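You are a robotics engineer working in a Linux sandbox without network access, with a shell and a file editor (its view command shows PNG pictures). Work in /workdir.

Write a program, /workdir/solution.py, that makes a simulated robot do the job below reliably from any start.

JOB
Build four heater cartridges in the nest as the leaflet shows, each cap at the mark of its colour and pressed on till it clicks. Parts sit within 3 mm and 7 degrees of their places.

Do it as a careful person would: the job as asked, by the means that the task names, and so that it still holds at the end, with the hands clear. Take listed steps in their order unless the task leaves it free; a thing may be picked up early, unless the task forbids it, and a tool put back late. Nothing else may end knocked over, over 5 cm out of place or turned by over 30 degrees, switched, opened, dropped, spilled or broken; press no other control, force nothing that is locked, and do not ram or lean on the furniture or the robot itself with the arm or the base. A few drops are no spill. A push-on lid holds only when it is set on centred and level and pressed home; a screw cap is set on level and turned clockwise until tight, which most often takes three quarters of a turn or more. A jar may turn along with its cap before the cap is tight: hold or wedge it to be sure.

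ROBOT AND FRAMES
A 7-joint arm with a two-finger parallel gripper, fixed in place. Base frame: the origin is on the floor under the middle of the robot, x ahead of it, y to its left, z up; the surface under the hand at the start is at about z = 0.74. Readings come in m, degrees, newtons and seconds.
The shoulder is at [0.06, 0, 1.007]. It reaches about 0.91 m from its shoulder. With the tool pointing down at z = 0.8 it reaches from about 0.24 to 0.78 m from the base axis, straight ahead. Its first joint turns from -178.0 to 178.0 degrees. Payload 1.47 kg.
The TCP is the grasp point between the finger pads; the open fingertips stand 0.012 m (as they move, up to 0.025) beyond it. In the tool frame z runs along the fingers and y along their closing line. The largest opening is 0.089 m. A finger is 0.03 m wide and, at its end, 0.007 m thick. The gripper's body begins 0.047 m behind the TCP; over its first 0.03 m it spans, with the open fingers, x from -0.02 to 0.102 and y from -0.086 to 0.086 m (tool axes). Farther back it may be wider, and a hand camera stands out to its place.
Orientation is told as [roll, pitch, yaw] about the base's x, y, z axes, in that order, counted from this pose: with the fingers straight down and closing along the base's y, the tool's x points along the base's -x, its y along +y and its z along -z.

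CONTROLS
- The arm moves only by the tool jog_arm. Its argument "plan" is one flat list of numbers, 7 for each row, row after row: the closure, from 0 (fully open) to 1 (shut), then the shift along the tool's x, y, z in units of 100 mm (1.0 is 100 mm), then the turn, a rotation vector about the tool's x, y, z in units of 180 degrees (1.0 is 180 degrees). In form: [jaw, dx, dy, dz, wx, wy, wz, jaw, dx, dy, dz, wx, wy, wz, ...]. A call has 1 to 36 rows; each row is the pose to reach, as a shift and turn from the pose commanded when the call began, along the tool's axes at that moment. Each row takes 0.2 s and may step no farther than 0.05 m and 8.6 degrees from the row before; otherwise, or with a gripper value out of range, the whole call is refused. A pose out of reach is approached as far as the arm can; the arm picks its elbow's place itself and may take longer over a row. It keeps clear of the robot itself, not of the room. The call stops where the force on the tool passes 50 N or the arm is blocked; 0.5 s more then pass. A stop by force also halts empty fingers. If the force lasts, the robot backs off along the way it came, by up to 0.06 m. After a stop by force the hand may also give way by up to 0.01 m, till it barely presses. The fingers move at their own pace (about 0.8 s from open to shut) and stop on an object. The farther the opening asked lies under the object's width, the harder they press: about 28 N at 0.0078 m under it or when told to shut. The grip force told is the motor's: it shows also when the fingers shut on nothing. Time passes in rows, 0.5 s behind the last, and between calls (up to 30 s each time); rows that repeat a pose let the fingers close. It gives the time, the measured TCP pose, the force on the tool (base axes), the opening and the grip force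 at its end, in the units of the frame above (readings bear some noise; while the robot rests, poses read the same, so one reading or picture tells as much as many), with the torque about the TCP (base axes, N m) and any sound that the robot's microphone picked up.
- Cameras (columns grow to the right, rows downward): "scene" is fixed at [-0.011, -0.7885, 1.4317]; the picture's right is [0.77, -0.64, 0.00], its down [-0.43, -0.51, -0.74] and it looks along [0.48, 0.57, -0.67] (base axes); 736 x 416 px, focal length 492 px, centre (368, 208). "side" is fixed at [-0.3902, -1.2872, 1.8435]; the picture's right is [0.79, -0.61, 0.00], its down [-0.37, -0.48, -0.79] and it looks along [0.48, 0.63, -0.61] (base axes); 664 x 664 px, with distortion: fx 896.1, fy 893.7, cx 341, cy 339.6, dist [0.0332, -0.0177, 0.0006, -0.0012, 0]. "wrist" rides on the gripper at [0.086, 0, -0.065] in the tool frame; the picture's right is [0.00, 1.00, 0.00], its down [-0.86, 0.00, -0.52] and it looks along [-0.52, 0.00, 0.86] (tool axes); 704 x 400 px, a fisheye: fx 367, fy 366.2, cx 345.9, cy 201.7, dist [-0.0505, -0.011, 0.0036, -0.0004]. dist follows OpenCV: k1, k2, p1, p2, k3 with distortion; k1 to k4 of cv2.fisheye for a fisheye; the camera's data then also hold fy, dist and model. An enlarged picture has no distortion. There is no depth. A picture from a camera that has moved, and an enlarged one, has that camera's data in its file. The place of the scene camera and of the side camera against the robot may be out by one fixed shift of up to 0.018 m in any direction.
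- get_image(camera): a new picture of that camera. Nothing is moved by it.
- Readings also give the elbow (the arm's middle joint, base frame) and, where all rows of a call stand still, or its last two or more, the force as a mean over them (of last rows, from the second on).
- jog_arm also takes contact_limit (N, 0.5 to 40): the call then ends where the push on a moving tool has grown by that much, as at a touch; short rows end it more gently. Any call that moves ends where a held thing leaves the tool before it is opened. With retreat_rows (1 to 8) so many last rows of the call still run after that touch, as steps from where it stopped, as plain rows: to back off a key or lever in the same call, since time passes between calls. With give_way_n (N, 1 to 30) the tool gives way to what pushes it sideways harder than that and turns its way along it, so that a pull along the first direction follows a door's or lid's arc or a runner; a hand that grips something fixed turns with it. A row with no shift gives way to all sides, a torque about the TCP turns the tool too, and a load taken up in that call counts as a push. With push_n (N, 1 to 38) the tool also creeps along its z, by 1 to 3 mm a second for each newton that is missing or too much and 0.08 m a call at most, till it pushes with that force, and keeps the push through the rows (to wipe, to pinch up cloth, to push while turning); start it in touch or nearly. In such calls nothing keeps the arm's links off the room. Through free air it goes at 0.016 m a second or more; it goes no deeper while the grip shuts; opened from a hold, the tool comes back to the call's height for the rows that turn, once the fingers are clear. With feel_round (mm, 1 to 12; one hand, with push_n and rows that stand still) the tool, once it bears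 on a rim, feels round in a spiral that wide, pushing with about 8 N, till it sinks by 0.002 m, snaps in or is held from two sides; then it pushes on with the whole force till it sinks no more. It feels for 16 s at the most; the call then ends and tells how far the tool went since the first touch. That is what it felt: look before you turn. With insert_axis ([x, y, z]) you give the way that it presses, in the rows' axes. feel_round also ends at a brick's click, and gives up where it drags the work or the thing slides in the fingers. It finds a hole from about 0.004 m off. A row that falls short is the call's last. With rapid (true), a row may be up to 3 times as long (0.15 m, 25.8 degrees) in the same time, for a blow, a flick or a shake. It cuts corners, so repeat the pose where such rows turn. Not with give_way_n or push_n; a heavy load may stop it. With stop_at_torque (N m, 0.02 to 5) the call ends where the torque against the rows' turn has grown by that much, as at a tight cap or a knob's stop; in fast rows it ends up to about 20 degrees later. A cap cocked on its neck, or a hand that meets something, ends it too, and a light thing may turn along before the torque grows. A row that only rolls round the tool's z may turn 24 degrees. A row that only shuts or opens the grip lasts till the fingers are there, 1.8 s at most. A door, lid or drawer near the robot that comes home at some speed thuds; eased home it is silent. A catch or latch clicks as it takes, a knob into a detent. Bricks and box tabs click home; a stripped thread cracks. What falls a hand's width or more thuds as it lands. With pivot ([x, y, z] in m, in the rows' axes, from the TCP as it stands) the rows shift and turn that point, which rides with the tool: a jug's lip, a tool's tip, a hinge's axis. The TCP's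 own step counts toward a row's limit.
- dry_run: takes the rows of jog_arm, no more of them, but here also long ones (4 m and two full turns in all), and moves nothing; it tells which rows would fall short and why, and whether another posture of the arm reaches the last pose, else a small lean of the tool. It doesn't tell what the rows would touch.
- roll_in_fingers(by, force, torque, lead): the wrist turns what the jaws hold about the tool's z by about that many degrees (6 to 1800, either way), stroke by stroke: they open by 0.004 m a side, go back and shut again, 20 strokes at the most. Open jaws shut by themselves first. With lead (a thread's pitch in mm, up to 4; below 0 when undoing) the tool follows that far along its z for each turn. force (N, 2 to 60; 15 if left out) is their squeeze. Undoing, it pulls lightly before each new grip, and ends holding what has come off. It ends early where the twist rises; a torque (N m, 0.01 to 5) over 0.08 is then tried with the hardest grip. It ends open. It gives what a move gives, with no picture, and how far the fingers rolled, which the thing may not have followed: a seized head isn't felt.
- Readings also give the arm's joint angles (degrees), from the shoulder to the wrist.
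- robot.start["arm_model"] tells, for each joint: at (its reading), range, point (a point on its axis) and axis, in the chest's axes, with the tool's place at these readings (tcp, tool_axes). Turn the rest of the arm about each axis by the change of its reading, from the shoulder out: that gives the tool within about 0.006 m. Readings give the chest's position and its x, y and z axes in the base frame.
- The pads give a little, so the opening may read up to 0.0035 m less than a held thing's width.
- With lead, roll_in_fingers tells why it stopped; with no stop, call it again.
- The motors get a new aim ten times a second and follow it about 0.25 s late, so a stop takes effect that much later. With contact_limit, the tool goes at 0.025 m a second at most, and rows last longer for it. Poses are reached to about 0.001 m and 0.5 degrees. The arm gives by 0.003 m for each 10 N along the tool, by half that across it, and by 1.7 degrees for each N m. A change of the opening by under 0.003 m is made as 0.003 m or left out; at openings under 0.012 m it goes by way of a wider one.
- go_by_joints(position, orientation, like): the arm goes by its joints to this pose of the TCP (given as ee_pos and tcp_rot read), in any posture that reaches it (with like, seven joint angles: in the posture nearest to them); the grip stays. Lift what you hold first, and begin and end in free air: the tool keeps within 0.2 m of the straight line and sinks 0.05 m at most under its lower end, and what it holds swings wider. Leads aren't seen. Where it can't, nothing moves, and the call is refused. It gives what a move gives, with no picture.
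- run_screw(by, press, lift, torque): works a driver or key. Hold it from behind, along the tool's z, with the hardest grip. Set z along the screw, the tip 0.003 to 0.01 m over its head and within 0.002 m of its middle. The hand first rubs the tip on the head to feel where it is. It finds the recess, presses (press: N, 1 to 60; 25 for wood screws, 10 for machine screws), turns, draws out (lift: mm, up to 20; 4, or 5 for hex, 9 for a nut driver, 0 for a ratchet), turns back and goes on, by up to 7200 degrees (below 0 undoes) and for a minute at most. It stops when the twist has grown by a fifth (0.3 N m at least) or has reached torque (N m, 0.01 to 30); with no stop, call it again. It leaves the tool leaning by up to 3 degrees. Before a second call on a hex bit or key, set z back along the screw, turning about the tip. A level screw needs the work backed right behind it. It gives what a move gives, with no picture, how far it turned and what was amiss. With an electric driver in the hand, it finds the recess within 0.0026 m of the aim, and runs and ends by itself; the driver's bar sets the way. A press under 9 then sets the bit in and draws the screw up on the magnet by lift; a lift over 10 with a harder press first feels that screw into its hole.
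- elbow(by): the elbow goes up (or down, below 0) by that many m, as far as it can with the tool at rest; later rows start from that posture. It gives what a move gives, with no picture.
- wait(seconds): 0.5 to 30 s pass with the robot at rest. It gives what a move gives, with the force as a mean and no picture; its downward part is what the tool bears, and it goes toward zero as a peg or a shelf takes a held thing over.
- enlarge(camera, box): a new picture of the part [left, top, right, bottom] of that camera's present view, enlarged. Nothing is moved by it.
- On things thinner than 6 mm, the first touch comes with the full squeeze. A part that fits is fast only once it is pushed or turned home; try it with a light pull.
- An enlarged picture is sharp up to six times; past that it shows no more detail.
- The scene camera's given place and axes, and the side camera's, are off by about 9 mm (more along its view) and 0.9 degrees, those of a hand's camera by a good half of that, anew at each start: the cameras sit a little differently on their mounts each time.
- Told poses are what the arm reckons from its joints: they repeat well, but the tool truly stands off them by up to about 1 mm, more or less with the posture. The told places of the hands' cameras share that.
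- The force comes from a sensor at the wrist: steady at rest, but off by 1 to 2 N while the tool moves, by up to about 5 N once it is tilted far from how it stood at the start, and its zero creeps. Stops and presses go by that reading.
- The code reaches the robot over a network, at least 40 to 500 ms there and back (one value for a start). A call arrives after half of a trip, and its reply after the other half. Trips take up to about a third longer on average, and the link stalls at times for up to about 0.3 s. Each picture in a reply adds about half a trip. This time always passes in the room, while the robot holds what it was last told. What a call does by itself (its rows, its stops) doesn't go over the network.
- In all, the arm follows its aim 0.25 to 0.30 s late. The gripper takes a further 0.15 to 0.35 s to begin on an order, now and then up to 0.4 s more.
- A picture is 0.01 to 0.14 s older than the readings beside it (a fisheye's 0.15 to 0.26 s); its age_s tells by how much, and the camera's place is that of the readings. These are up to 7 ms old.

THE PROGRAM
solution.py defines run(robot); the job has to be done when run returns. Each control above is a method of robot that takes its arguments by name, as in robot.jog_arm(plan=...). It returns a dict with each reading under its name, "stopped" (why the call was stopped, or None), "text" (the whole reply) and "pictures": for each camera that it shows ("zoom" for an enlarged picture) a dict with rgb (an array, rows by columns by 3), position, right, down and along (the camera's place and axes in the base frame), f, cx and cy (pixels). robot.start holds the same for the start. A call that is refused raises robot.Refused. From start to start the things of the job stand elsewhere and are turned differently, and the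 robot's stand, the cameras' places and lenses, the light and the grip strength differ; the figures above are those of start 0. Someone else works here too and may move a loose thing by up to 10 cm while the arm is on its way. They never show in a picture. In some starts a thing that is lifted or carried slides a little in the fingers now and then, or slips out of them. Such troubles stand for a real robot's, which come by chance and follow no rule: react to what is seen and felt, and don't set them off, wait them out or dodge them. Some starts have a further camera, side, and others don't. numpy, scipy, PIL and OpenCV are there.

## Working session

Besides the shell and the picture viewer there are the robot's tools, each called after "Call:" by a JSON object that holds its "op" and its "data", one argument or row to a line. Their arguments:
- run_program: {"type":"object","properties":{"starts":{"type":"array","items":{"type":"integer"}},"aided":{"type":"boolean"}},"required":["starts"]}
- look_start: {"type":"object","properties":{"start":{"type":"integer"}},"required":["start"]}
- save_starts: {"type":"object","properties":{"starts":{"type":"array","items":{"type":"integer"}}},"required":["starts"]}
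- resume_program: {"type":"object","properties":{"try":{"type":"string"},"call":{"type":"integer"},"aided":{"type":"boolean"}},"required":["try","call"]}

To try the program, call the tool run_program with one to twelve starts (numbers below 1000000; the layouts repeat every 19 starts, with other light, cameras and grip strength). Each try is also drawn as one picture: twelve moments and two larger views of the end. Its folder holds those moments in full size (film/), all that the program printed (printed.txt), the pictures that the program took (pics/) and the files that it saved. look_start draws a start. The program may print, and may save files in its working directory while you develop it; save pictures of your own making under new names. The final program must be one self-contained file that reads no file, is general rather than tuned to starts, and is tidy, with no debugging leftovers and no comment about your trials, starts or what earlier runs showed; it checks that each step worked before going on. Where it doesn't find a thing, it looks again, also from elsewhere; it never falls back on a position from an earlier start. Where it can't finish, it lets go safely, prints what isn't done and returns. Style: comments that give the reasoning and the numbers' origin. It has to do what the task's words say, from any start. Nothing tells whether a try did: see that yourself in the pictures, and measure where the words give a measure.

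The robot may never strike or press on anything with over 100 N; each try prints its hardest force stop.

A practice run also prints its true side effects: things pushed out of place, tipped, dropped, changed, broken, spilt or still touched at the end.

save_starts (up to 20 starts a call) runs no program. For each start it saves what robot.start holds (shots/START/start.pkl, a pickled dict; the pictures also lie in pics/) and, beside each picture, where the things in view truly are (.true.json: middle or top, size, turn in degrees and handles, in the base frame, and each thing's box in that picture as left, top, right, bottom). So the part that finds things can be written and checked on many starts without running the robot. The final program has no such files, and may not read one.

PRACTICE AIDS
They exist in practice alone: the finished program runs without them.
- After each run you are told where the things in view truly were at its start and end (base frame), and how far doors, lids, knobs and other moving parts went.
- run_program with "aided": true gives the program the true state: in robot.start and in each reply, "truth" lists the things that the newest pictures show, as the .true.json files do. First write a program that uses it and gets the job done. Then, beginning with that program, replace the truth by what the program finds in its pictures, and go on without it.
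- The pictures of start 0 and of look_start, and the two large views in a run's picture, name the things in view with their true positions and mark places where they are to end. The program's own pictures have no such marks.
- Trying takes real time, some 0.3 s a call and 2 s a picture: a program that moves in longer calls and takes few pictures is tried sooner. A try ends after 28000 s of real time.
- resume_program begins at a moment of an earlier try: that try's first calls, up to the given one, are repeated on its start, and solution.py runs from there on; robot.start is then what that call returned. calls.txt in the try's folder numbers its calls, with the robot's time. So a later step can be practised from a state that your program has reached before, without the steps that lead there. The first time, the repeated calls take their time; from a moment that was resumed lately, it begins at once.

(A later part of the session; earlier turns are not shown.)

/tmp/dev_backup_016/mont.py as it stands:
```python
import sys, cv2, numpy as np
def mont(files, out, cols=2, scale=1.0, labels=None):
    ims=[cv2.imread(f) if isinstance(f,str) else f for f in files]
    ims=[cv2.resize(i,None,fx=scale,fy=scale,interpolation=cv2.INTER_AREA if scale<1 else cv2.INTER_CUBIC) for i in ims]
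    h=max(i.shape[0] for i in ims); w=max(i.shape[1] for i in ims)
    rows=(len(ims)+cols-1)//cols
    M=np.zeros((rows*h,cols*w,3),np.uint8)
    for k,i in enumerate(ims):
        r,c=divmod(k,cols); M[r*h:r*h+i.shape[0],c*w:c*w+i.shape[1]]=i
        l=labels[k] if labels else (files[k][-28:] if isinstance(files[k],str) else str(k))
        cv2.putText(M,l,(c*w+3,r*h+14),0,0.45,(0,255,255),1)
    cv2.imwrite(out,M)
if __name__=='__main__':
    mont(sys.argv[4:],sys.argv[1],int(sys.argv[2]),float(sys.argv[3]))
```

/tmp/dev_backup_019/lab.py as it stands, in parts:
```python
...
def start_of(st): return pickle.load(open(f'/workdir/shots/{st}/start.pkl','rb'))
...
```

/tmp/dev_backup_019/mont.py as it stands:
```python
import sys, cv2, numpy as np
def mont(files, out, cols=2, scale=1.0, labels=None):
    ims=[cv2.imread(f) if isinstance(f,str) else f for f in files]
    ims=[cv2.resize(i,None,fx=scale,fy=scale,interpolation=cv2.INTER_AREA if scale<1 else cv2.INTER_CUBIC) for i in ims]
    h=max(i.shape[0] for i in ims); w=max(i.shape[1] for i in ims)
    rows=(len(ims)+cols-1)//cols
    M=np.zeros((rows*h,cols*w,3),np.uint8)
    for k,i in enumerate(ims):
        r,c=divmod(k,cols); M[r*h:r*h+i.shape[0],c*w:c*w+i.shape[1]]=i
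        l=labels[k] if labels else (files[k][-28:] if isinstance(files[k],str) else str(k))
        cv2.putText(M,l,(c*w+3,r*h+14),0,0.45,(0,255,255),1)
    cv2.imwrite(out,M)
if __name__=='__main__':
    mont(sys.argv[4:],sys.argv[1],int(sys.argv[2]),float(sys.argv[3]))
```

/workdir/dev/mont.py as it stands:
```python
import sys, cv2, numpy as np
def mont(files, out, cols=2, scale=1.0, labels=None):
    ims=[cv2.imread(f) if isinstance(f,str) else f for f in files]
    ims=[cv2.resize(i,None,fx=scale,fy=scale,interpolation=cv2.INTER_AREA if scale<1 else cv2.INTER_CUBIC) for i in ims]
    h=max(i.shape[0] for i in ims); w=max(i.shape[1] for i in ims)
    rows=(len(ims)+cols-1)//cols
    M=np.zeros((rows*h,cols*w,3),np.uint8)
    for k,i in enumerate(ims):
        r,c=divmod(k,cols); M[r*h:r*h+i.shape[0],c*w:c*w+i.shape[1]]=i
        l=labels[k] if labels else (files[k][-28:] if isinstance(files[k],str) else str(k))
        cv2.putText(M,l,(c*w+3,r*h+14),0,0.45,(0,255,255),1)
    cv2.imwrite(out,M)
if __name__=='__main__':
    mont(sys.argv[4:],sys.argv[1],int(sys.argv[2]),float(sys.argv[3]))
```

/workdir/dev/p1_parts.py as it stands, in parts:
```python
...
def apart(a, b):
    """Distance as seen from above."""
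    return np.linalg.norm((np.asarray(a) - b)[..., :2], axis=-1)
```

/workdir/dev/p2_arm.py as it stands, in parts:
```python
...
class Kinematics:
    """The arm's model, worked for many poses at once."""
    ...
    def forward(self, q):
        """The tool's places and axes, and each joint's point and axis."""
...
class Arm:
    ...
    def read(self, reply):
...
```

```bash
cd /workdir && cat > /tmp/t.py <<'EOF'
exec(open('/workdir/dev/lab.py').read())
rows=[]
for d in sorted(glob.glob('runs/0[12]*_start*')):
    if not os.path.exists(d+'/reads.txt'): continue
    R=np.loadtxt(d+'/reads.txt')
    if R.ndim<2 or R.shape[1]<19: continue
    st=int(d.split('start')[1]); K=Kinematics(start_of(st%19))
    pts=K.forward(np.radians(R[:,7:14]))[2]; e=pts[:,3]
    dist=apart(e,np.array([-0.11,0.165,0])); i=np.argmin(dist)
    print(d[5:],f'{dist[i]:.3f}',e[i].round(3),R[i,7:11],R[i,0],K.shoulder.round(3))
EOF
python3 /tmp/t.py | sort -k2 -n | head -24; grep -h "go_by_joints no" runs/0[12]*/log.txt | sed 's/.*moved//' | awk '{gsub(/[\[\]]/," "); printf "%.2f %.2f %.2f | %d %d | q %d %d %d %d %d %d\n",$1,$2,$3,$5,$6,$7,$8,$9,$10,$11,$12}' | sort | uniq -c | sort -k10 -n | head -70
```

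```text
022_start7 0.079 [-0.043  0.124  1.258] [-46.2 -42.6  12.3 147.5] 347.0 [0.06  0.    1.007]
015_start8 0.083 [-0.047  0.11   1.262] [-45.9 -41.2  -0.6 147.9] 736.0 [ 0.06  -0.     1.007]
019_start13 0.085 [-0.05   0.105  1.263] [-44.  -40.9  -1.  147.8] 116.9 [0.06  0.    1.007]
022_start13 0.086 [-0.043  0.111  1.263] [-46.9 -40.7   0.4 146.8] 1020.0 [0.06  0.    1.007]
014_start7 0.092 [-0.035  0.112  1.266] [-49.6 -39.6   0.1 145.5] 46.0 [0.06  0.    1.007]
014_start5 0.095 [-0.033  0.109  1.268] [-49.3 -38.9   0.1 144.7] 412.9 [0.06  0.    1.007]
015_start11 0.095 [-0.029  0.114  1.267] [-52.4 -39.3  -1.3 146.7] 296.5 [ 0.06  -0.     1.007]
021_start2 0.096 [-0.033  0.108  1.268] [-49.2 -38.8   0.4 144.6] 54.5 [0.06  0.    1.007]
021_start5 0.099 [-0.034  0.101  1.271] [-47.3 -37.8  -0.9 143.6] 60.6 [0.06  0.    1.007]
016_start16 0.100 [-0.039  0.094  1.271] [-43.9 -37.6  -0.9 143.3] 7.0 [ 0.06  -0.     1.007]
020_start54 0.100 [-0.039  0.094  1.271] [-44.  -37.6  -1.1 143.4] 9.8 [ 0.06  -0.     1.007]
019_start10 0.101 [-0.035  0.233  1.165] [106.   49.   31.6  79.2] 1004.0 [0.06  0.    1.007]
021_start0 0.101 [-0.056  0.08   1.269] [-34.8 -38.3  -0.4 146.3] 120.3 [ 0.06  -0.     1.007]
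015_start18 0.102 [-0.038  0.093  1.272] [-43.7 -37.2  -1.  143. ] 9.3 [ 0.06  -0.     1.007]
019_start14 0.105 [-0.04   0.243  1.148] [107.4  52.4  25.4  78.8] 408.3 [0.06  0.    1.007]
019_start12 0.106 [-0.024  0.226  1.182] [107.2  44.2  14.2  56.4] 530.1 [ 0.06  -0.     1.007]
019_start9 0.106 [-0.021  0.223  1.186] [107.5  43.   11.3  73.7] 457.8 [ 0.06  -0.     1.007]
015_start15 0.123 [0.007 0.201 1.22 ] [-68.9 -35.  153.8 137.8] 495.9 [0.06  0.    1.007]
022_start3 0.126 [-0.012  0.086  1.283] [-50.5 -32.3  -1.  142.4] 811.0 [0.06  0.    1.007]
015_start3 0.132 [-0.008  0.08   1.285] [-49.8 -30.9  -0.3 135.9] 234.1 [0.06  0.    1.007]
020_start47 0.136 [-0.072  0.034  1.271] [-14.6 -37.5  -0.4 143.1] 7.4 [ 0.06  -0.     1.007]
020_start51 0.136 [0.004 0.09  1.285] [-57.7 -31.    0.3 141.5] 551.1 [0.06  0.    1.007]
016_start13 0.137 [-0.019  0.063  1.287] [-39.1 -30.   -0.6 134.9] 34.9 [0.06  0.    1.007]
016_start9 0.137 [-0.072  0.033  1.272] [-14.5 -37.3  -0.5 143.2] 6.9 [ 0.06  -0.     1.007]
      1 -0.10 -0.59 1.04 | 23 75 | q -105 9 0 102 0 46
      1 0.33 -0.41 0.92 | 56 150 | q -83 12 0 145 -70 -45
      1 0.33 -0.35 0.91 | 56 150 | q -79 5 0 157 -61 -46
      1 0.16 -0.35 1.04 | 21 107 | q -73 -41 0 147 0 53
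      1 0.17 -0.36 1.04 | 23 107 | q -73 -39 0 147 0 49
      1 0.17 -0.34 1.04 | 20 108 | q -72 -40 0 146 0 54
      1 0.18 -0.34 1.04 | 23 109 | q -71 -41 0 148 0 50
      1 0.18 -0.35 1.04 | 23 109 | q -71 -41 0 148 0 50
      1 0.55 -0.44 0.88 | 56 165 | q -60 40 0 103 -77 -37
      1 0.47 -0.22 0.99 | 60 180 | q -57 1 0 144 -82 -47
      1 0.47 -0.21 0.98 | 60 180 | q -56 1 0 147 -78 -47
      1 0.47 -0.22 0.95 | 60 180 | q -56 7 0 148 -73 -49
      2 0.47 -0.21 0.97 | 60 180 | q -56 2 0 148 -78 -48
      1 0.47 -0.21 0.91 | 60 180 | q -55 14 0 152 -63 -53
      1 0.47 -0.15 0.91 | 50 -170 | q -51 6 0 147 -86 -42
      1 0.48 -0.12 0.90 | 60 -160 | q -49 16 0 150 -78 -56
      1 0.37 -0.19 1.04 | 23 149 | q -31 -42 0 148 0 51
      1 0.51 -0.27 0.93 | -30 150 | q -31 40 0 65 -1 105
      1 0.30 -0.36 0.91 | 56 90 | q -22 11 0 148 83 -51
      1 0.58 0.18 0.99 | 80 -70 | q -6 38 0 87 66 105
      1 0.44 0.11 0.96 | -30 90 | q 1 -14 0 137 35 61
      3 0.40 0.13 0.96 | -30 90 | q 4 -22 0 144 35 60
      1 0.49 0.25 0.99 | 60 -130 | q 6 0 0 147 -67 -40
      1 0.52 0.22 1.01 | 60 -140 | q 6 -5 0 146 -64 -33
      1 0.49 0.25 0.95 | 60 -130 | q 8 6 0 149 -56 -44
      1 0.52 0.22 0.95 | 60 -140 | q 8 5 0 151 -45 -41
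      1 0.52 0.22 0.97 | 60 -140 | q 8 1 0 150 -50 -37
      1 0.48 0.26 0.98 | 60 -130 | q 9 1 0 149 -62 -41
      1 0.48 0.27 0.98 | 60 -130 | q 10 0 0 149 -61 -40
      1 0.69 -0.11 0.87 | 56 135 | q 10 43 0 97 89 -43
      1 0.50 -0.09 1.01 | 80 50 | q 13 40 0 77 -49 128
      1 0.44 0.30 0.98 | 60 -120 | q 14 1 0 147 -69 -42
      1 0.44 0.30 0.94 | 60 -120 | q 15 8 0 151 -58 -47
      1 0.48 -0.13 0.93 | 60 130 | q 15 9 0 150 79 -53
      1 0.50 -0.08 1.01 | 80 60 | q 16 33 0 89 -53 121
      1 0.44 0.14 0.99 | 0 -160 | q 20 -14 0 128 0 66
      1 0.56 0.19 0.98 | 60 -160 | q 22 -2 0 152 4 -30
      1 0.48 -0.08 0.98 | 60 130 | q 25 5 0 142 96 -57
      1 0.55 0.26 1.02 | 60 -150 | q 25 -2 0 146 -11 -24
      1 0.44 0.38 1.01 | 60 -130 | q 35 -6 0 149 -31 -25
      1 0.52 0.36 0.99 | 60 -140 | q 35 6 0 141 -10 -27
      1 0.48 0.34 0.93 | 50 -140 | q 37 3 0 149 -6 -21
      1 0.48 0.34 0.98 | 60 -140 | q 37 0 0 151 -4 -31
      1 0.52 0.30 1.01 | 60 -150 | q 40 -4 0 148 20 -24
      1 0.52 0.23 0.97 | 50 -160 | q 43 -5 0 143 72 -18
      1 0.40 0.33 0.94 | 0 -135 | q 44 2 0 120 0 58
      1 0.53 0.33 1.02 | -30 -90 | q 44 42 0 48 -22 110
      1 0.44 0.44 1.01 | 60 -130 | q 47 2 0 141 -7 -23
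      1 0.48 0.40 0.97 | 60 -140 | q 48 8 0 142 13 -31
      1 0.44 0.45 1.02 | 60 -130 | q 50 2 0 140 -1 -22
      1 0.47 0.41 1.01 | 60 -140 | q 52 3 0 140 26 -24
      1 0.42 0.49 1.04 | 23 -126 | q 54 9 0 103 0 46
      1 0.36 0.33 0.85 | -30 -30 | q 58 6 0 133 -42 48
      1 0.47 0.27 0.97 | 60 -170 | q 59 4 0 144 71 -44
      1 0.40 0.48 1.01 | 60 -130 | q 62 4 0 138 27 -23
      1 0.44 0.34 0.94 | 70 110 | q 63 45 0 75 -48 113
      1 0.37 0.41 0.87 | -30 -30 | q 64 18 0 113 -36 57
      1 0.41 0.36 0.93 | 70 110 | q 67 48 0 69 -46 116
      1 0.44 0.33 1.01 | 80 120 | q 67 37 0 84 -60 115
      1 0.26 0.51 0.88 | -8 -30 | q 72 20 0 106 -10 56
      1 0.40 0.34 0.97 | 60 -160 | q 73 3 0 146 74 -46
      1 0.38 0.38 0.94 | 80 120 | q 74 48 0 76 -53 118
      1 0.36 0.40 1.01 | 90 0 | q 79 43 0 81 -65 122
      1 0.31 0.48 0.94 | 70 140 | q 85 45 0 75 -54 107
      1 0.06 0.53 0.96 | 60 -90 | q 89 1 0 154 -1 -35
      1 -0.02 0.54 0.87 | -50 -20 | q 113 48 0 69 -34 100
      1 -0.02 0.54 0.87 | -50 -20 | q 113 49 0 69 -35 100
      1 0.03 0.58 0.89 | 70 180 | q 115 50 0 76 -59 97
      1 0.03 0.58 0.95 | 70 180 | q 115 44 0 76 -60 100
      1 0.04 0.54 0.97 | 70 170 | q 115 42 0 75 -55 109
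```

```bash
cd /workdir && cat > /tmp/t.py <<'EOF'
exec(open('/workdir/dev/lab.py').read())
print(start_of(0)['arm_model']['range'])
A=[]
for d in sorted(glob.glob('runs/0[12]*_start*')):
    if not os.path.exists(d+'/reads.txt'): continue
    R=np.loadtxt(d+'/reads.txt')
    if R.ndim<2 or R.shape[1]<19: continue
    A.append(R[:,7:14])
A=np.vstack(A); print(A.min(0),A.max(0))
for lo in (140,144,146,148,150,152,155): print(lo,(A[:,3]>lo).sum(), A[A[:,3]>lo][:,1].min(initial=99),A[A[:,3]>lo][:,1].max(initial=-99))
K=Kinematics(start_of(0)); B=A[A[:,3]>146]; pts=K.forward(np.radians(B))[2]
w=pts[:,5]-K.shoulder; o=np.argsort(-B[:,3])[::max(1,len(B)//25)]
for i in o: print(B[i], np.linalg.norm(w[i]).round(3), apart(w[i],0).round(3), w[i,2].round(3))
EOF
python3 /tmp/t.py; cat /tmp/stock.txt
```

```text
[[-175.0, 175.0], [-116.0, 118.0], [-175.0, 175.0], [-3.0, 181.0], [-175.0, 175.0], [-95.0, 178.0], [-175.0, 175.0]]
[-141.9  -97.5 -108.2   21.2 -175.6  -94.7 -169.9] [152.4  83.7 156.9 181.  176.5 132.5 175.5]
140 2116 -97.5 73.8
144 1176 -97.5 73.8
146 827 -97.5 73.8
148 540 -97.5 73.8
150 388 -97.5 73.8
152 264 -97.5 73.8
155 150 -97.5 73.8
[ 13.2 -93.3 -76.9 181.  -90.5  67.9  70.6] 0.134 0.13 0.031
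[  9.9 -18.   -0.1 160.    0.3  38.1  -0.4] 0.242 0.231 0.073
[ 19.  -16.4   1.1 158.4   0.3  37.8  -0.3] 0.251 0.24 0.074
[ 27.7  22.8  -9.  157.5   8.7 -47.3   4.6] 0.255 0.238 -0.092
[   3.2    0.4   -1.4  155.7   72.4   51.4 -148.9] 0.264 0.264 0.011
[ 28.5 -12.2  -0.1 154.7   0.   37.3  -1.9] 0.269 0.259 0.073
[  9.7 -28.5   0.  153.6   0.2  54.9  -0.3] 0.275 0.231 0.149
[-13.5  22.2  26.5 152.6 -25.  -49.2  -6.8] 0.28 0.271 -0.072
[-42.2   4.2   1.1 152.  -70.1  19.9 115.4] 0.283 0.283 0.006
[-53.1 -27.4  60.2 151.3  52.1  40.7  -7.4] 0.287 0.271 0.092
[-52.8   3.1  -2.4 150.9   0.2  26.4   4.6] 0.289 0.288 0.016
[  8.8  20.1   1.3 150.5 -33.8 -50.7   5.9] 0.291 0.282 -0.068
[-50.5 -33.3  53.2 149.9  49.4  48.9  -6.6] 0.294 0.265 0.126
[  9.   13.4   1.  149.4 -39.4 -38.3  13.2] 0.296 0.294 -0.031
[-62.5   7.6  -3.7 149.  -87.9   9.3 109.8] 0.298 0.298 0.0
[-37.   31.3 -15.8 148.5 -53.6 -65.5   6.3] 0.3 0.278 -0.113
[ 37.3  -6.   -0.4 148.2  -0.2  37.6  -3.2] 0.302 0.293 0.074
[ 41.9 -41.2   0.7 147.8   0.8  50.5  -0.7] 0.304 0.197 0.231
[-58.3 -41.1  -0.2 147.5   0.4  51.5  -0.5] 0.305 0.197 0.233
[ 37.9  -7.8  -0.8 147.3  -0.1  40.6  -2.8] 0.306 0.294 0.087
[ 29.3  -7.5   3.8 147.1   0.7  40.5   2.7] 0.307 0.295 0.087
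[ 98.7  -0.7   1.7 146.8   0.7 -26.1  -0.5] 0.309 0.304 0.053
[ 11.1 -40.5   0.1 146.7   0.2  52.5  -0.2] 0.309 0.2 0.236
[-58.9 -40.1 -11.8 146.5 -11.4  50.5   9.1] 0.31 0.207 0.231
[-92.4 -41.8  15.1 146.3  15.4  54.1 -12.6] 0.311 0.203 0.236
[-15.3  47.2 143.4 146.1 -49.8  80.3 102. ] 0.312 0.225 0.217
012_start0 20 ['un0.52', 'un0.51', 'un0.49', 'un0.49'] [] 14s
012_start2 20 ['un0.60', 'un0.54', 'un0.52', 'un0.52'] [] 14s
```

```bash
cd /workdir && python3 - <<'EOF'
import numpy as np
np.set_printoptions(suppress=True,linewidth=220,precision=3)
R=np.loadtxt('runs/022_start3/reads.txt')
for a,b in ((326,366),(1146,1166)):
  print(R[(R[:,0]>a)&(R[:,0]<b)][:,[0,1,2,3,4,5,6,7,8,9,10,11,12,13]]);print()
EOF
```

```text
[[ 327.1      0.326   -0.34     0.808    2.4     51.7     96.7    -19.9     28.      -1.4    150.3     66.3    -50.4     -3.5  ]
 [ 328.3      0.326   -0.34     0.808    2.4     51.6     96.7    -19.9     27.9     -1.4    150.4     66.3    -50.4     -3.6  ]
 [ 330.2      0.324   -0.338    0.794   -2.      51.2     93.2    -21.7     29.9     -1.1    152.3     59.8    -51.8      4.4  ]
 [ 332.       0.324   -0.339    0.773   -2.3     51.4     92.6    -22.3     35.1     -1.2    151.      57.     -54.       8.8  ]
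 [ 333.8      0.324   -0.339    0.774   -2.4     51.6     92.5    -22.2     35.1     -1.2    151.      57.1    -54.2      8.8  ]
 [ 335.1      0.323   -0.338    0.808   -2.1     51.1     92.8    -20.5     26.7     -1.8    152.6     62.6    -50.1      1.4  ]
 [ 337.       0.323   -0.339    0.961   -2.1     51.1     92.7    -17.1     -0.7     -3.3    142.7     99.6    -45.3    -49.5  ]
 [ 343.5      0.435    0.137    0.99     0.1      0.1   -159.9    145.3    -40.9    -92.9     98.1    138.6    -82.    -141.6  ]
 [ 348.3      0.354    0.307    0.938   89.7     59.9    -46.4    115.8     73.8    -63.     166.5     20.7    -94.7     38.   ]
 [ 350.2      0.354    0.307    0.938   89.6     60.     -46.6    115.7     73.7    -63.     166.5     20.6    -94.7     37.9  ]
 [ 351.2      0.354    0.307    0.938   89.6     60.     -46.6    115.7     73.7    -63.     166.5     20.6    -94.7     37.9  ]
 [ 353.2      0.354    0.307    0.938   89.6     60.     -46.6    115.7     73.7    -63.     166.5     20.6    -94.7     37.9  ]
 [ 357.1      0.322    0.48     0.795   -0.3     -7.9    -29.9     90.9     82.2    -83.3     59.3   -107.2    -84.8     62.5  ]
 [ 359.2      0.323    0.482    0.773    0.1     -7.5    -30.      90.8     83.7    -81.9     59.7   -106.2    -82.7     62.4  ]
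 [ 360.9      0.323    0.482    0.773    0.1     -7.5    -30.      90.8     83.7    -81.9     59.7   -106.2    -82.7     62.4  ]
 [ 362.1      0.323    0.481    0.808    0.1     -7.5    -30.      90.6     80.7    -83.2     59.    -108.     -85.4     62.5  ]
 [ 363.6      0.323    0.481    0.873    0.1     -7.5    -30.      87.3     74.     -81.2     51.9   -114.7    -90.      65.9  ]]

[[1147.       0.25    -0.378    0.811    0.1      0.      90.     -63.4      6.7      0.1    137.9     -0.2     35.4     26.9  ]
 [1151.       0.305   -0.142    0.857  -19.5     18.3    119.2    -12.2    -52.8    -46.6    181.     -48.5     25.6     47.4  ]
 [1153.       0.315   -0.11     0.853  -19.6     21.1    122.3     13.2    -93.3    -76.9    181.     -90.5     67.9     70.6  ]
 [1155.       0.315   -0.11     0.921  -19.7     21.1    122.3     22.4    -97.5    -53.6    174.8    -68.9     76.1     72.5  ]
 [1158.       0.277   -0.549    0.925    0.       0.2    110.1    -67.      24.9     -1.7     90.8      0.8     64.1      1.   ]
 [1160.       0.277   -0.548    0.796    0.1      0.1    110.1    -66.2     34.5     -2.5     98.3      1.8     47.1      0.5  ]
 [1162.       0.278   -0.548    0.771    0.1      0.1    110.1    -66.1     37.1     -2.5     98.6      2.      44.1      0.4  ]
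 [1164.       0.278   -0.548    0.771    0.1      0.1    110.1    -66.1     37.1     -2.5     98.6      2.      44.1      0.4  ]
 [1165.       0.278   -0.548    0.806    0.1      0.2    110.1    -65.8     33.6     -2.9     98.1      2.      48.2      0.4  ]]
```

```bash
cd /workdir; cat /tmp/stock.txt | tail -25; wc -l dev/p*.py; cat build.sh; ps aux | grep python | head
```

```text
012_start0 20 ['un0.52', 'un0.51', 'un0.49', 'un0.49'] [] 14s
012_start2 20 ['un0.60', 'un0.54', 'un0.52', 'un0.52'] [] 14s
014_start1 20 ['un0.52', 'un0.52', 'un0.49', 'un0.45'] [] 12s
014_start4 20 ['un0.56', 'un0.56', 'un0.55', 'un0.51'] [] 14s
014_start5 20 ['un0.59', 'un0.56', 'un0.51', 'un0.48'] [] 18s
014_start6 20 ['un0.57', 'un0.57', 'un0.56', 'un0.54'] [] 18s
014_start7 20 ['un0.57', 'un0.55', 'un0.49', 'un0.48'] [] 18s
015_start11 20 ['un0.64', 'un0.50', 'un0.43', 'un0.38'] [] 17s
   149 dev/p1_parts.py
   182 dev/p2_arm.py
   259 dev/p3_view.py
   102 dev/p4_nest.py
   242 dev/p5_bench.py
   326 dev/p6_plan.py
   613 dev/p7_build.py
  1873 total
#!/bin/bash
# build.sh: development build; build.sh final: without the development lines; build.sh NAME: with experiment dev/x_NAME.py
cd /workdir
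if [ "$1" = final ]; then cat dev/p[0-9]_*.py | grep -v '#DEV$' > solution.py; else cat dev/p[0-9]_*.py dev/debug.py ${1:+dev/x_$1.py} > solution.py; fi
python3 -c "import ast;ast.parse(open('solution.py').read())" && wc -l solution.py
agent      765  0.0  0.0   4320  2660 ?        S    03:15   0:00 grep python
```

```bash
cd /workdir; cat dev/p1_parts.py dev/p2_arm.py
```

```text
"""Builds four heater cartridges in the nest, in the leaflet's order: shells,
wicks, heater units, brass contacts, caps.

All seeing is done with the wrist camera. It is first calibrated on the nest's
colour marks; after that every part is found by fitting its known outline to
the edges in a picture: where it lies, again in the fingers, and once more in
its place. Lengths are in m and angles in degrees unless a name says otherwise.
"""
import itertools
from dataclasses import dataclass, replace
from functools import lru_cache

import cv2
import numpy as np
from scipy import ndimage
from scipy.optimize import least_squares
from scipy.spatial.transform import Rotation

MM = 0.001
X, Y, UP = np.eye(3)

# ---------------------------------------------------------------------------
# The things of the job. Sizes were measured in calibrated, enlarged pictures.
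# ---------------------------------------------------------------------------
BENCH = 0.74                   # as the task tells it; the calibration measures it anew
NEST_HEIGHT = 30 * MM          # the nest's top over the bench
MARK_RISE = 0.6 * MM           # the colour marks are stuck on top of that
MARK_SIDES = np.array([15, 33]) * MM
MARK_AREA = MARK_SIDES.prod()
PITCH = 58 * MM                # from bore to bore
BORE_BEHIND_MARK = 30 * MM
NEST_HALF_LENGTH = 120 * MM
NEST_TABS = 9 * MM             # the height of the screwed-down tabs at its ends
NEST_FRONT, NEST_BACK = -42 * MM, 30 * MM      # its long sides, from the bores
TRAY_FLOOR, TRAY_RIM = 4 * MM, 16 * MM
BOX_HEIGHT = 0.12
HUES = {"red": 0, "yellow": 23, "green": 65, "blue": 112}    # OpenCV's 0..180


@dataclass(frozen=True)
class Shape:
    """A turned part. Its sizes are in mm along the axis, from its lower end."""
    name: str
    rings: tuple        # (place, radius) of each circular edge
    barrels: tuple      # (from, to, radius) of each cylinder
    mark: float = 0     # the place on the axis that stands for the part's position
    seat: float = 0     # how high the mark is over the nest's top when built in
    grips: tuple = ()   # (place that the fingers take, how far they reach past it, its width); the usual one first
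    squeeze: float = 0  # how far under that width they are told to close
    push: float = 0     # the force in N at which lowering it into its place is broken off
    rise: float = 90    # the axis's elevation when the part lies ready
    toppled: float = 0  # and when it lies on its side
    hollow: float = 0   # the radius of the hole that one can see through
    white: bool = False     # whether its edges can vanish in a burnt-out picture
    squash: float = 1   # the share of its width that the jaws leave a soft part

    @property
    def below(self):
        """From the mark down to the lower end."""
        return self.mark * MM

    @property
    def to_middle(self):
        """From the mark down to the middle."""
        return self.below - max(barrel[1] for barrel in self.barrels) * MM / 2

    @property
    def radius(self):
        return max(barrel[2] for barrel in self.barrels) * MM

    def over_lowest(self, rise):
        """How high the mark is over the lowest point, with the axis at this elevation."""
        sin, cos = np.sin(np.radians(rise)), np.cos(np.radians(rise))
        return MM * max(radius * cos + (self.mark - place) * sin
                        for *ends, radius in self.barrels for place in ends)

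    def spine(self, p, axis):
        """Points 2 mm apart along the axis, and the part's radius at each."""
        places = [(place, radius) for low, high, radius in self.barrels
                  for place in np.linspace(low, high, int((high - low) / 2) + 2)]
        places, radii = np.array(places).T * MM
        return p + np.outer(places - self.below, axis), radii


# 8 mm under the width is the full grip; the wick is soft and so gets about 5 N.
# A shell may be pushed over its bore's chamfer, while unit and contact would swivel in the fingers.
SHELL = Shape("shell", rings=((62, 14.5), (62, 13.5), (0.4, 14.6)), barrels=((0, 62, 14.5),),
              mark=62, seat=38, grips=((53, 9, 29), (31, 9, 29), (9, 9, 29)), squeeze=8, push=13,
              hollow=13.2, white=True)
WICK = Shape("wick", rings=((44, 11.2), (43, 12.2), (44, 5.0), (42.8, 3.8), (1, 12.3), (0, 5.0), (1.2, 3.8)),
             barrels=((0, 43, 12.2),), mark=44, seat=22, grips=((37, 8, 24.4), (24, 8, 24.4)), squeeze=7, push=5,
             white=True)
UNIT = Shape("unit", rings=((61.7, 11.7), (60.9, 12.5), (53.9, 12.5), (61.7, 3.2)),
             barrels=((3, 11, 1.6), (11, 42, 3.25), (53.8, 60.9, 12.5), (61.7, 82.3, 0.9), (82.3, 85, 0.55)),
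             mark=57.3, seat=36.6, grips=((57.3, 9, 25),), squeeze=8, push=4, rise=12.3, toppled=12.3,
             white=True)
CONTACT = Shape("contact",
                rings=((12, 5.55), (10.8, 6.5), (12, 1.15), (2.4, 10), (0.4, 10), (0, 9.7), (0, 3.25)),
                barrels=((0, 2.4, 10), (2.4, 10.8, 6.45)), mark=12, seat=53,
                grips=((8.5, 3.7, 13), (1.2, 5, 20)), squeeze=8, push=4, toppled=-22)
CAP = Shape("cap", rings=((17, 15.3), (15.6, 16.7), (17, 7.1), (0.2, 16.8), (0, 15.2)), barrels=((0, 15.6, 16.7),),
            mark=17, seat=47, grips=((10.5, 6.5, 33.4), (5, 6.5, 33.4)), squeeze=8, push=7, hollow=7.1)
STEPS = (SHELL, WICK, UNIT, CONTACT, CAP)
# A bore's chamfered mouth, and the nest's body round it.
BORE = Shape("bore", rings=((0, 16.2),), barrels=((-1, 0, 16.2),))
BLOCK = Shape("block", rings=(), barrels=((-26, 0, 29),), hollow=15.8)
WIRE_END = 28 * MM              # from a unit's mark to the tip of its wire
WIRE_TOP = UNIT.seat * MM + WIRE_END
CAP_PROUD = 5 * MM              # the most that a cap stands over its seat before it is pressed


class Trouble(Exception):
    """A step did not work out; the message says what was seen or felt."""


class GiveUp(Exception):
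    """The job can't be finished; the message says why."""


def unit_vector(v):
    return v / np.maximum(np.linalg.norm(v, axis=-1, keepdims=True), 1e-12)


def turn(axis, degrees):
    return Rotation.from_rotvec(unit_vector(np.asarray(axis, float)) * np.radians(degrees)).as_matrix()


def heading(degrees, rise=0.0):
    """The direction with this azimuth and elevation."""
    a, e = np.radians(degrees), np.radians(rise)
    return np.array([np.cos(a) * np.cos(e), np.sin(a) * np.cos(e), np.sin(e)])


def azimuth(v):
    return np.degrees(np.arctan2(v[1], v[0]))


def angle_between(a, b):
    return np.degrees(np.arccos(np.clip(unit_vector(a) @ unit_vector(b), -1, 1)))


def at_height(p, z):
    return np.array([p[0], p[1], z])


def apart(a, b):
    """Distance as seen from above."""
    return np.linalg.norm((np.asarray(a) - b)[..., :2], axis=-1)


# ---------------------------------------------------------------------------
# The arm and its gripper
# ---------------------------------------------------------------------------
FULL_OPENING = 89 * MM
FINGER_HALF_WIDTH = 15 * MM
FINGERS_DOWN = np.diag([-1.0, 1, -1])      # the tool's axes at roll, pitch and yaw 0


def fingertip(gap):
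    """How far the fingertips stand beyond the TCP: they swing on 55 mm links
    (fitted to touches of the bench at five openings)."""
    return 25.1 * MM - 55 * MM + np.sqrt((55 * MM) ** 2 - (gap / 2 - 9.5 * MM) ** 2)


def finger_boxes(gap):
    """Corners, in the tool frame, of each finger's 7 mm blade and the thicker part behind it."""
    tip, boxes = fingertip(gap), []
    for thickness, front, back in ((7 * MM, 0, 22 * MM), (16 * MM, 22 * MM, 75 * MM)):
        for inner in (gap / 2, -gap / 2 - thickness):
            boxes.append((np.array([-FINGER_HALF_WIDTH, inner, tip - back]),
                          np.array([FINGER_HALF_WIDTH, inner + thickness, tip - front])))
    return boxes


def roll_pitch_yaw(R):
    """The tool's axes as the robot tells them. The yaw is taken out first, so that level fingers are no special case."""
    R = R @ FINGERS_DOWN
    yaw = azimuth(R[:, 0])
    R = turn(UP, -yaw) @ R
    return np.degrees([np.arctan2(-R[1, 2], R[1, 1]), np.arctan2(-R[2, 0], R[0, 0])]).tolist() + [float(yaw)]


def hand_facing(camera_azimuth, lean=0.0):
    """The tool's axes with the fingers down, or leaning toward the camera's side."""
    return turn(UP, camera_azimuth) @ turn(Y, -lean) @ np.diag([1.0, -1, -1])


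class Kinematics:
    """The arm's model, worked for many poses at once."""

    def __init__(self, start):
        model = start["arm_model"]
        chest, origin = np.array(start["chest axes"]).T, np.array(start["chest position"])
        self.at, self.limits = np.radians(model["at"]), np.radians(model["range"])
        self.points = np.array(model["point"]) @ chest.T + origin
        self.axes = unit_vector(np.array(model["axis"]) @ chest.T)
        self.tcp = chest @ model["tcp"] + origin
        self.tool = Rotation.from_matrix(chest @ np.array(model["tool_axes"]).T).as_matrix()
        self.shoulder = self.points[1]
        bends = np.outer(np.linspace(0, 1, 50), np.eye(7)[3])
        self.span = np.linalg.norm(self.forward(bends)[2][:, 5] - self.shoulder, axis=1).max()

    def forward(self, q):
        """The tool's places and axes, and each joint's point and axis."""
        R, shift = np.tile(np.eye(3), (len(q), 1, 1)), np.zeros((len(q), 3))
        points, axes = [], []
        for i, (point, axis) in enumerate(zip(self.points, self.axes)):
            points.append(R @ point + shift)
            axes.append(R @ axis)
            R = R @ Rotation.from_rotvec(np.outer(q[:, i] - self.at[i], axis)).as_matrix()
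            shift = points[-1] - R @ point
        return R @ self.tcp + shift, R @ self.tool, np.stack(points, 1), np.stack(axes, 1)

    def solve(self, p, R):
        """For each pose the easiest joint angles with the elbow up, their strain
        (inf: out of reach) and the wrist's place."""
        postures = [self.descend(p, R, wrist_bend) for wrist_bend in (1.0, -0.8)]
        q, strain, wrist = (np.array(values) for values in zip(*postures))
        easier = np.argmin(strain, axis=0), np.arange(len(p))
        return q[easier], strain[easier], wrist[easier]

    def descend(self, p, R, wrist_bend):
        """Damped least squares from the posture that faces each pose."""
        outward = np.arctan2(*(p - self.shoulder)[:, 1::-1].T)
        facing = np.arctan2(-R[:, 0, 1], R[:, 1, 1]) + np.pi
        q = np.tile([0, 0.3, 0, 1.8, 0, wrist_bend, 0], (len(p), 1))
        q[:, 0], q[:, 6] = outward, ((outward - facing + np.pi) % (2 * np.pi) - np.pi) * (wrist_bend > 0)
        low, high = self.limits.T + np.radians([[6], [-6]])
        for step in range(36):
            now_p, now_R, points, axes = self.forward(q)
            # 0.3 m of miss counts like one radian.
            miss = np.c_[p - now_p, 0.3 * Rotation.from_matrix(R @ now_R.transpose(0, 2, 1)).as_rotvec()]
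            J = np.concatenate([np.cross(axes, now_p[:, None] - points), 0.3 * axes], 2)
            elbow_up = np.diag(np.eye(7)[2]) * (2e-3 if step < 28 else 0)
            change = np.linalg.solve(J @ J.transpose(0, 2, 1) + elbow_up + 3e-4 * np.eye(7),
                                     J @ miss[..., None] - (q @ elbow_up)[..., None])[..., 0]
            change *= 0.4 / np.maximum(np.abs(change).max(1, keepdims=True), 0.4)
            q = np.clip(q + change, low, high)
        wrist = points[:, 5]
        slack = self.span - np.linalg.norm(wrist - self.shoulder, axis=1)
        from_column = apart(wrist, self.shoulder)
        # A pole stands at the rear left of the robot's plate; the arm meets it when the wrist gets behind x = -0.02.
        from_pole = np.where(wrist[:, 1] > 0.3, wrist[:, 0] + 0.02, 1)
        strain = (0.12 * (q[:, [2, 4, 6]] ** 2).sum(1) + 0.5 * (q[:, 5] < 0)
                  + 3 * np.maximum(0, 0.4 - np.minimum(q - low, high - q)).sum(1)
                  + 30 * np.maximum(0, 0.05 - slack) + 20 * np.maximum(0, 0.25 - from_column)
                  + 10 * np.maximum(0, 0.12 - from_pole))
        # The model is good to 6 mm; wrist and column are each about 65 mm in radius.
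        reached = (np.linalg.norm(miss, axis=1) < 2 * MM) & (slack > 4 * MM) & (from_column > 0.18) & (from_pole > 0)
        return q, np.where(reached, strain, np.inf), wrist


class Arm:
    """Moves by absolute poses, counted in the frame that the wrist camera is told in."""
    ROW_SHIFT, ROW_TURN, ROWS = 45 * MM, 8.0, 32      # a little under jog_arm's limits

    def __init__(self, robot):
        self.robot, self.model = robot, Kinematics(robot.start)
        self.reading_offset = np.zeros(3)
        self.clicked = False
        self.read(robot.start)
        self.opening = self.gap

    def read(self, reply):
        self.p = np.array(reply["ee_pos"]) - self.reading_offset
        self.R = Rotation.from_euler("xyz", reply["tcp_rot"], degrees=True).as_matrix() @ FINGERS_DOWN
        self.joints = np.radians(reply["joint angles"])
        self.force = np.array(reply.get("mean force", reply["force"]))
        self.gap, self.grip_force = reply["finger_gap"], reply["grasp_force"]
        self.clicked |= any(word in str(reply.get("heard")) for word in ("snap", "click"))
        return reply["stopped"]

    def agree_with(self, view):
        """The TCP reading and the camera's told place differ by up to 1 mm; aiming goes by the camera."""
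        self.reading_offset += self.p - view.tool_p
        self.p, self.R = view.tool_p, view.tool_R

    def rows(self, poses):
        jaw = np.clip(1 - self.opening / FULL_OPENING, 0, 1)
        return [float(x) for p, R in poses for x in
                (jaw, *((p - self.p) @ self.R / 0.1), *(Rotation.from_matrix(self.R.T @ R).as_rotvec() / np.pi))]

    def line(self, p, R, start):
        """Poses one row apart on the straight way from start to a pose."""
        from_p, from_R = start
        twist = Rotation.from_matrix(from_R.T @ R).as_rotvec()
        count = 1 + int(max(np.linalg.norm(p - from_p) / self.ROW_SHIFT,
                            np.degrees(np.linalg.norm(twist)) / self.ROW_TURN))
        return [(from_p + t * (p - from_p), from_R @ Rotation.from_rotvec(t * twist).as_matrix())
                for t in np.arange(1, count + 1) / count]

    def follow(self, corners, **options):
        """Runs straight from pose to pose; gives the reason if the move was stopped."""
        poses = [(self.p, self.R)]
        for corner in corners:
            poses += self.line(*corner, start=poses[-1])
        for first in range(1, len(poses), self.ROWS):
            some = poses[first:first + self.ROWS]
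            if len(self.line(*some[0], start=(self.p, self.R))) > 1:
                return "the arm fell short"
            # The last row is repeated, so that the arm has got there when it is read.
            stopped = self.read(self.robot.jog_arm(plan=self.rows(some + some[-1:]), **options))
            if stopped:
                return stopped
        return None

    def move(self, p, R=None, **options):
        return self.follow([(p, self.R if R is None else R)], **options)

    def set_opening(self, opening):
        self.opening = opening
        # A soft part that gives way can set off the robot's alarm for a lost part, which ends the call early.
        # The jaws can also overshoot into it; they come back with the next call, and it needs time to follow.
        for _ in range(5):
            stopped = self.read(self.robot.jog_arm(plan=self.rows([(self.p, self.R)] * 3)))
            if not stopped and self.gap > opening - 1.5 * MM:
                break

    def joint_path(self, q, count=14):
        """The tool's places and axes while the joints run evenly to these angles."""
        return self.model.forward(np.linspace(self.joints, q, count))[:2]

    def swing(self, p, R, q):
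        """Goes through free air into the posture q. Rows alone would let the elbow wander off."""
        try:
            return self.read(self.robot.go_by_joints(position=(p + self.reading_offset).tolist(),
                                                     orientation=roll_pitch_yaw(R), like=np.degrees(q).tolist()))
        except self.robot.Refused:
            # Straight across instead, turning as the joints would so that none runs into its stop.
            turns = self.joint_path(q)[1]
            return self.follow(zip(np.linspace(self.p, p, len(turns))[1:], [*turns[1:-1], R]))
```

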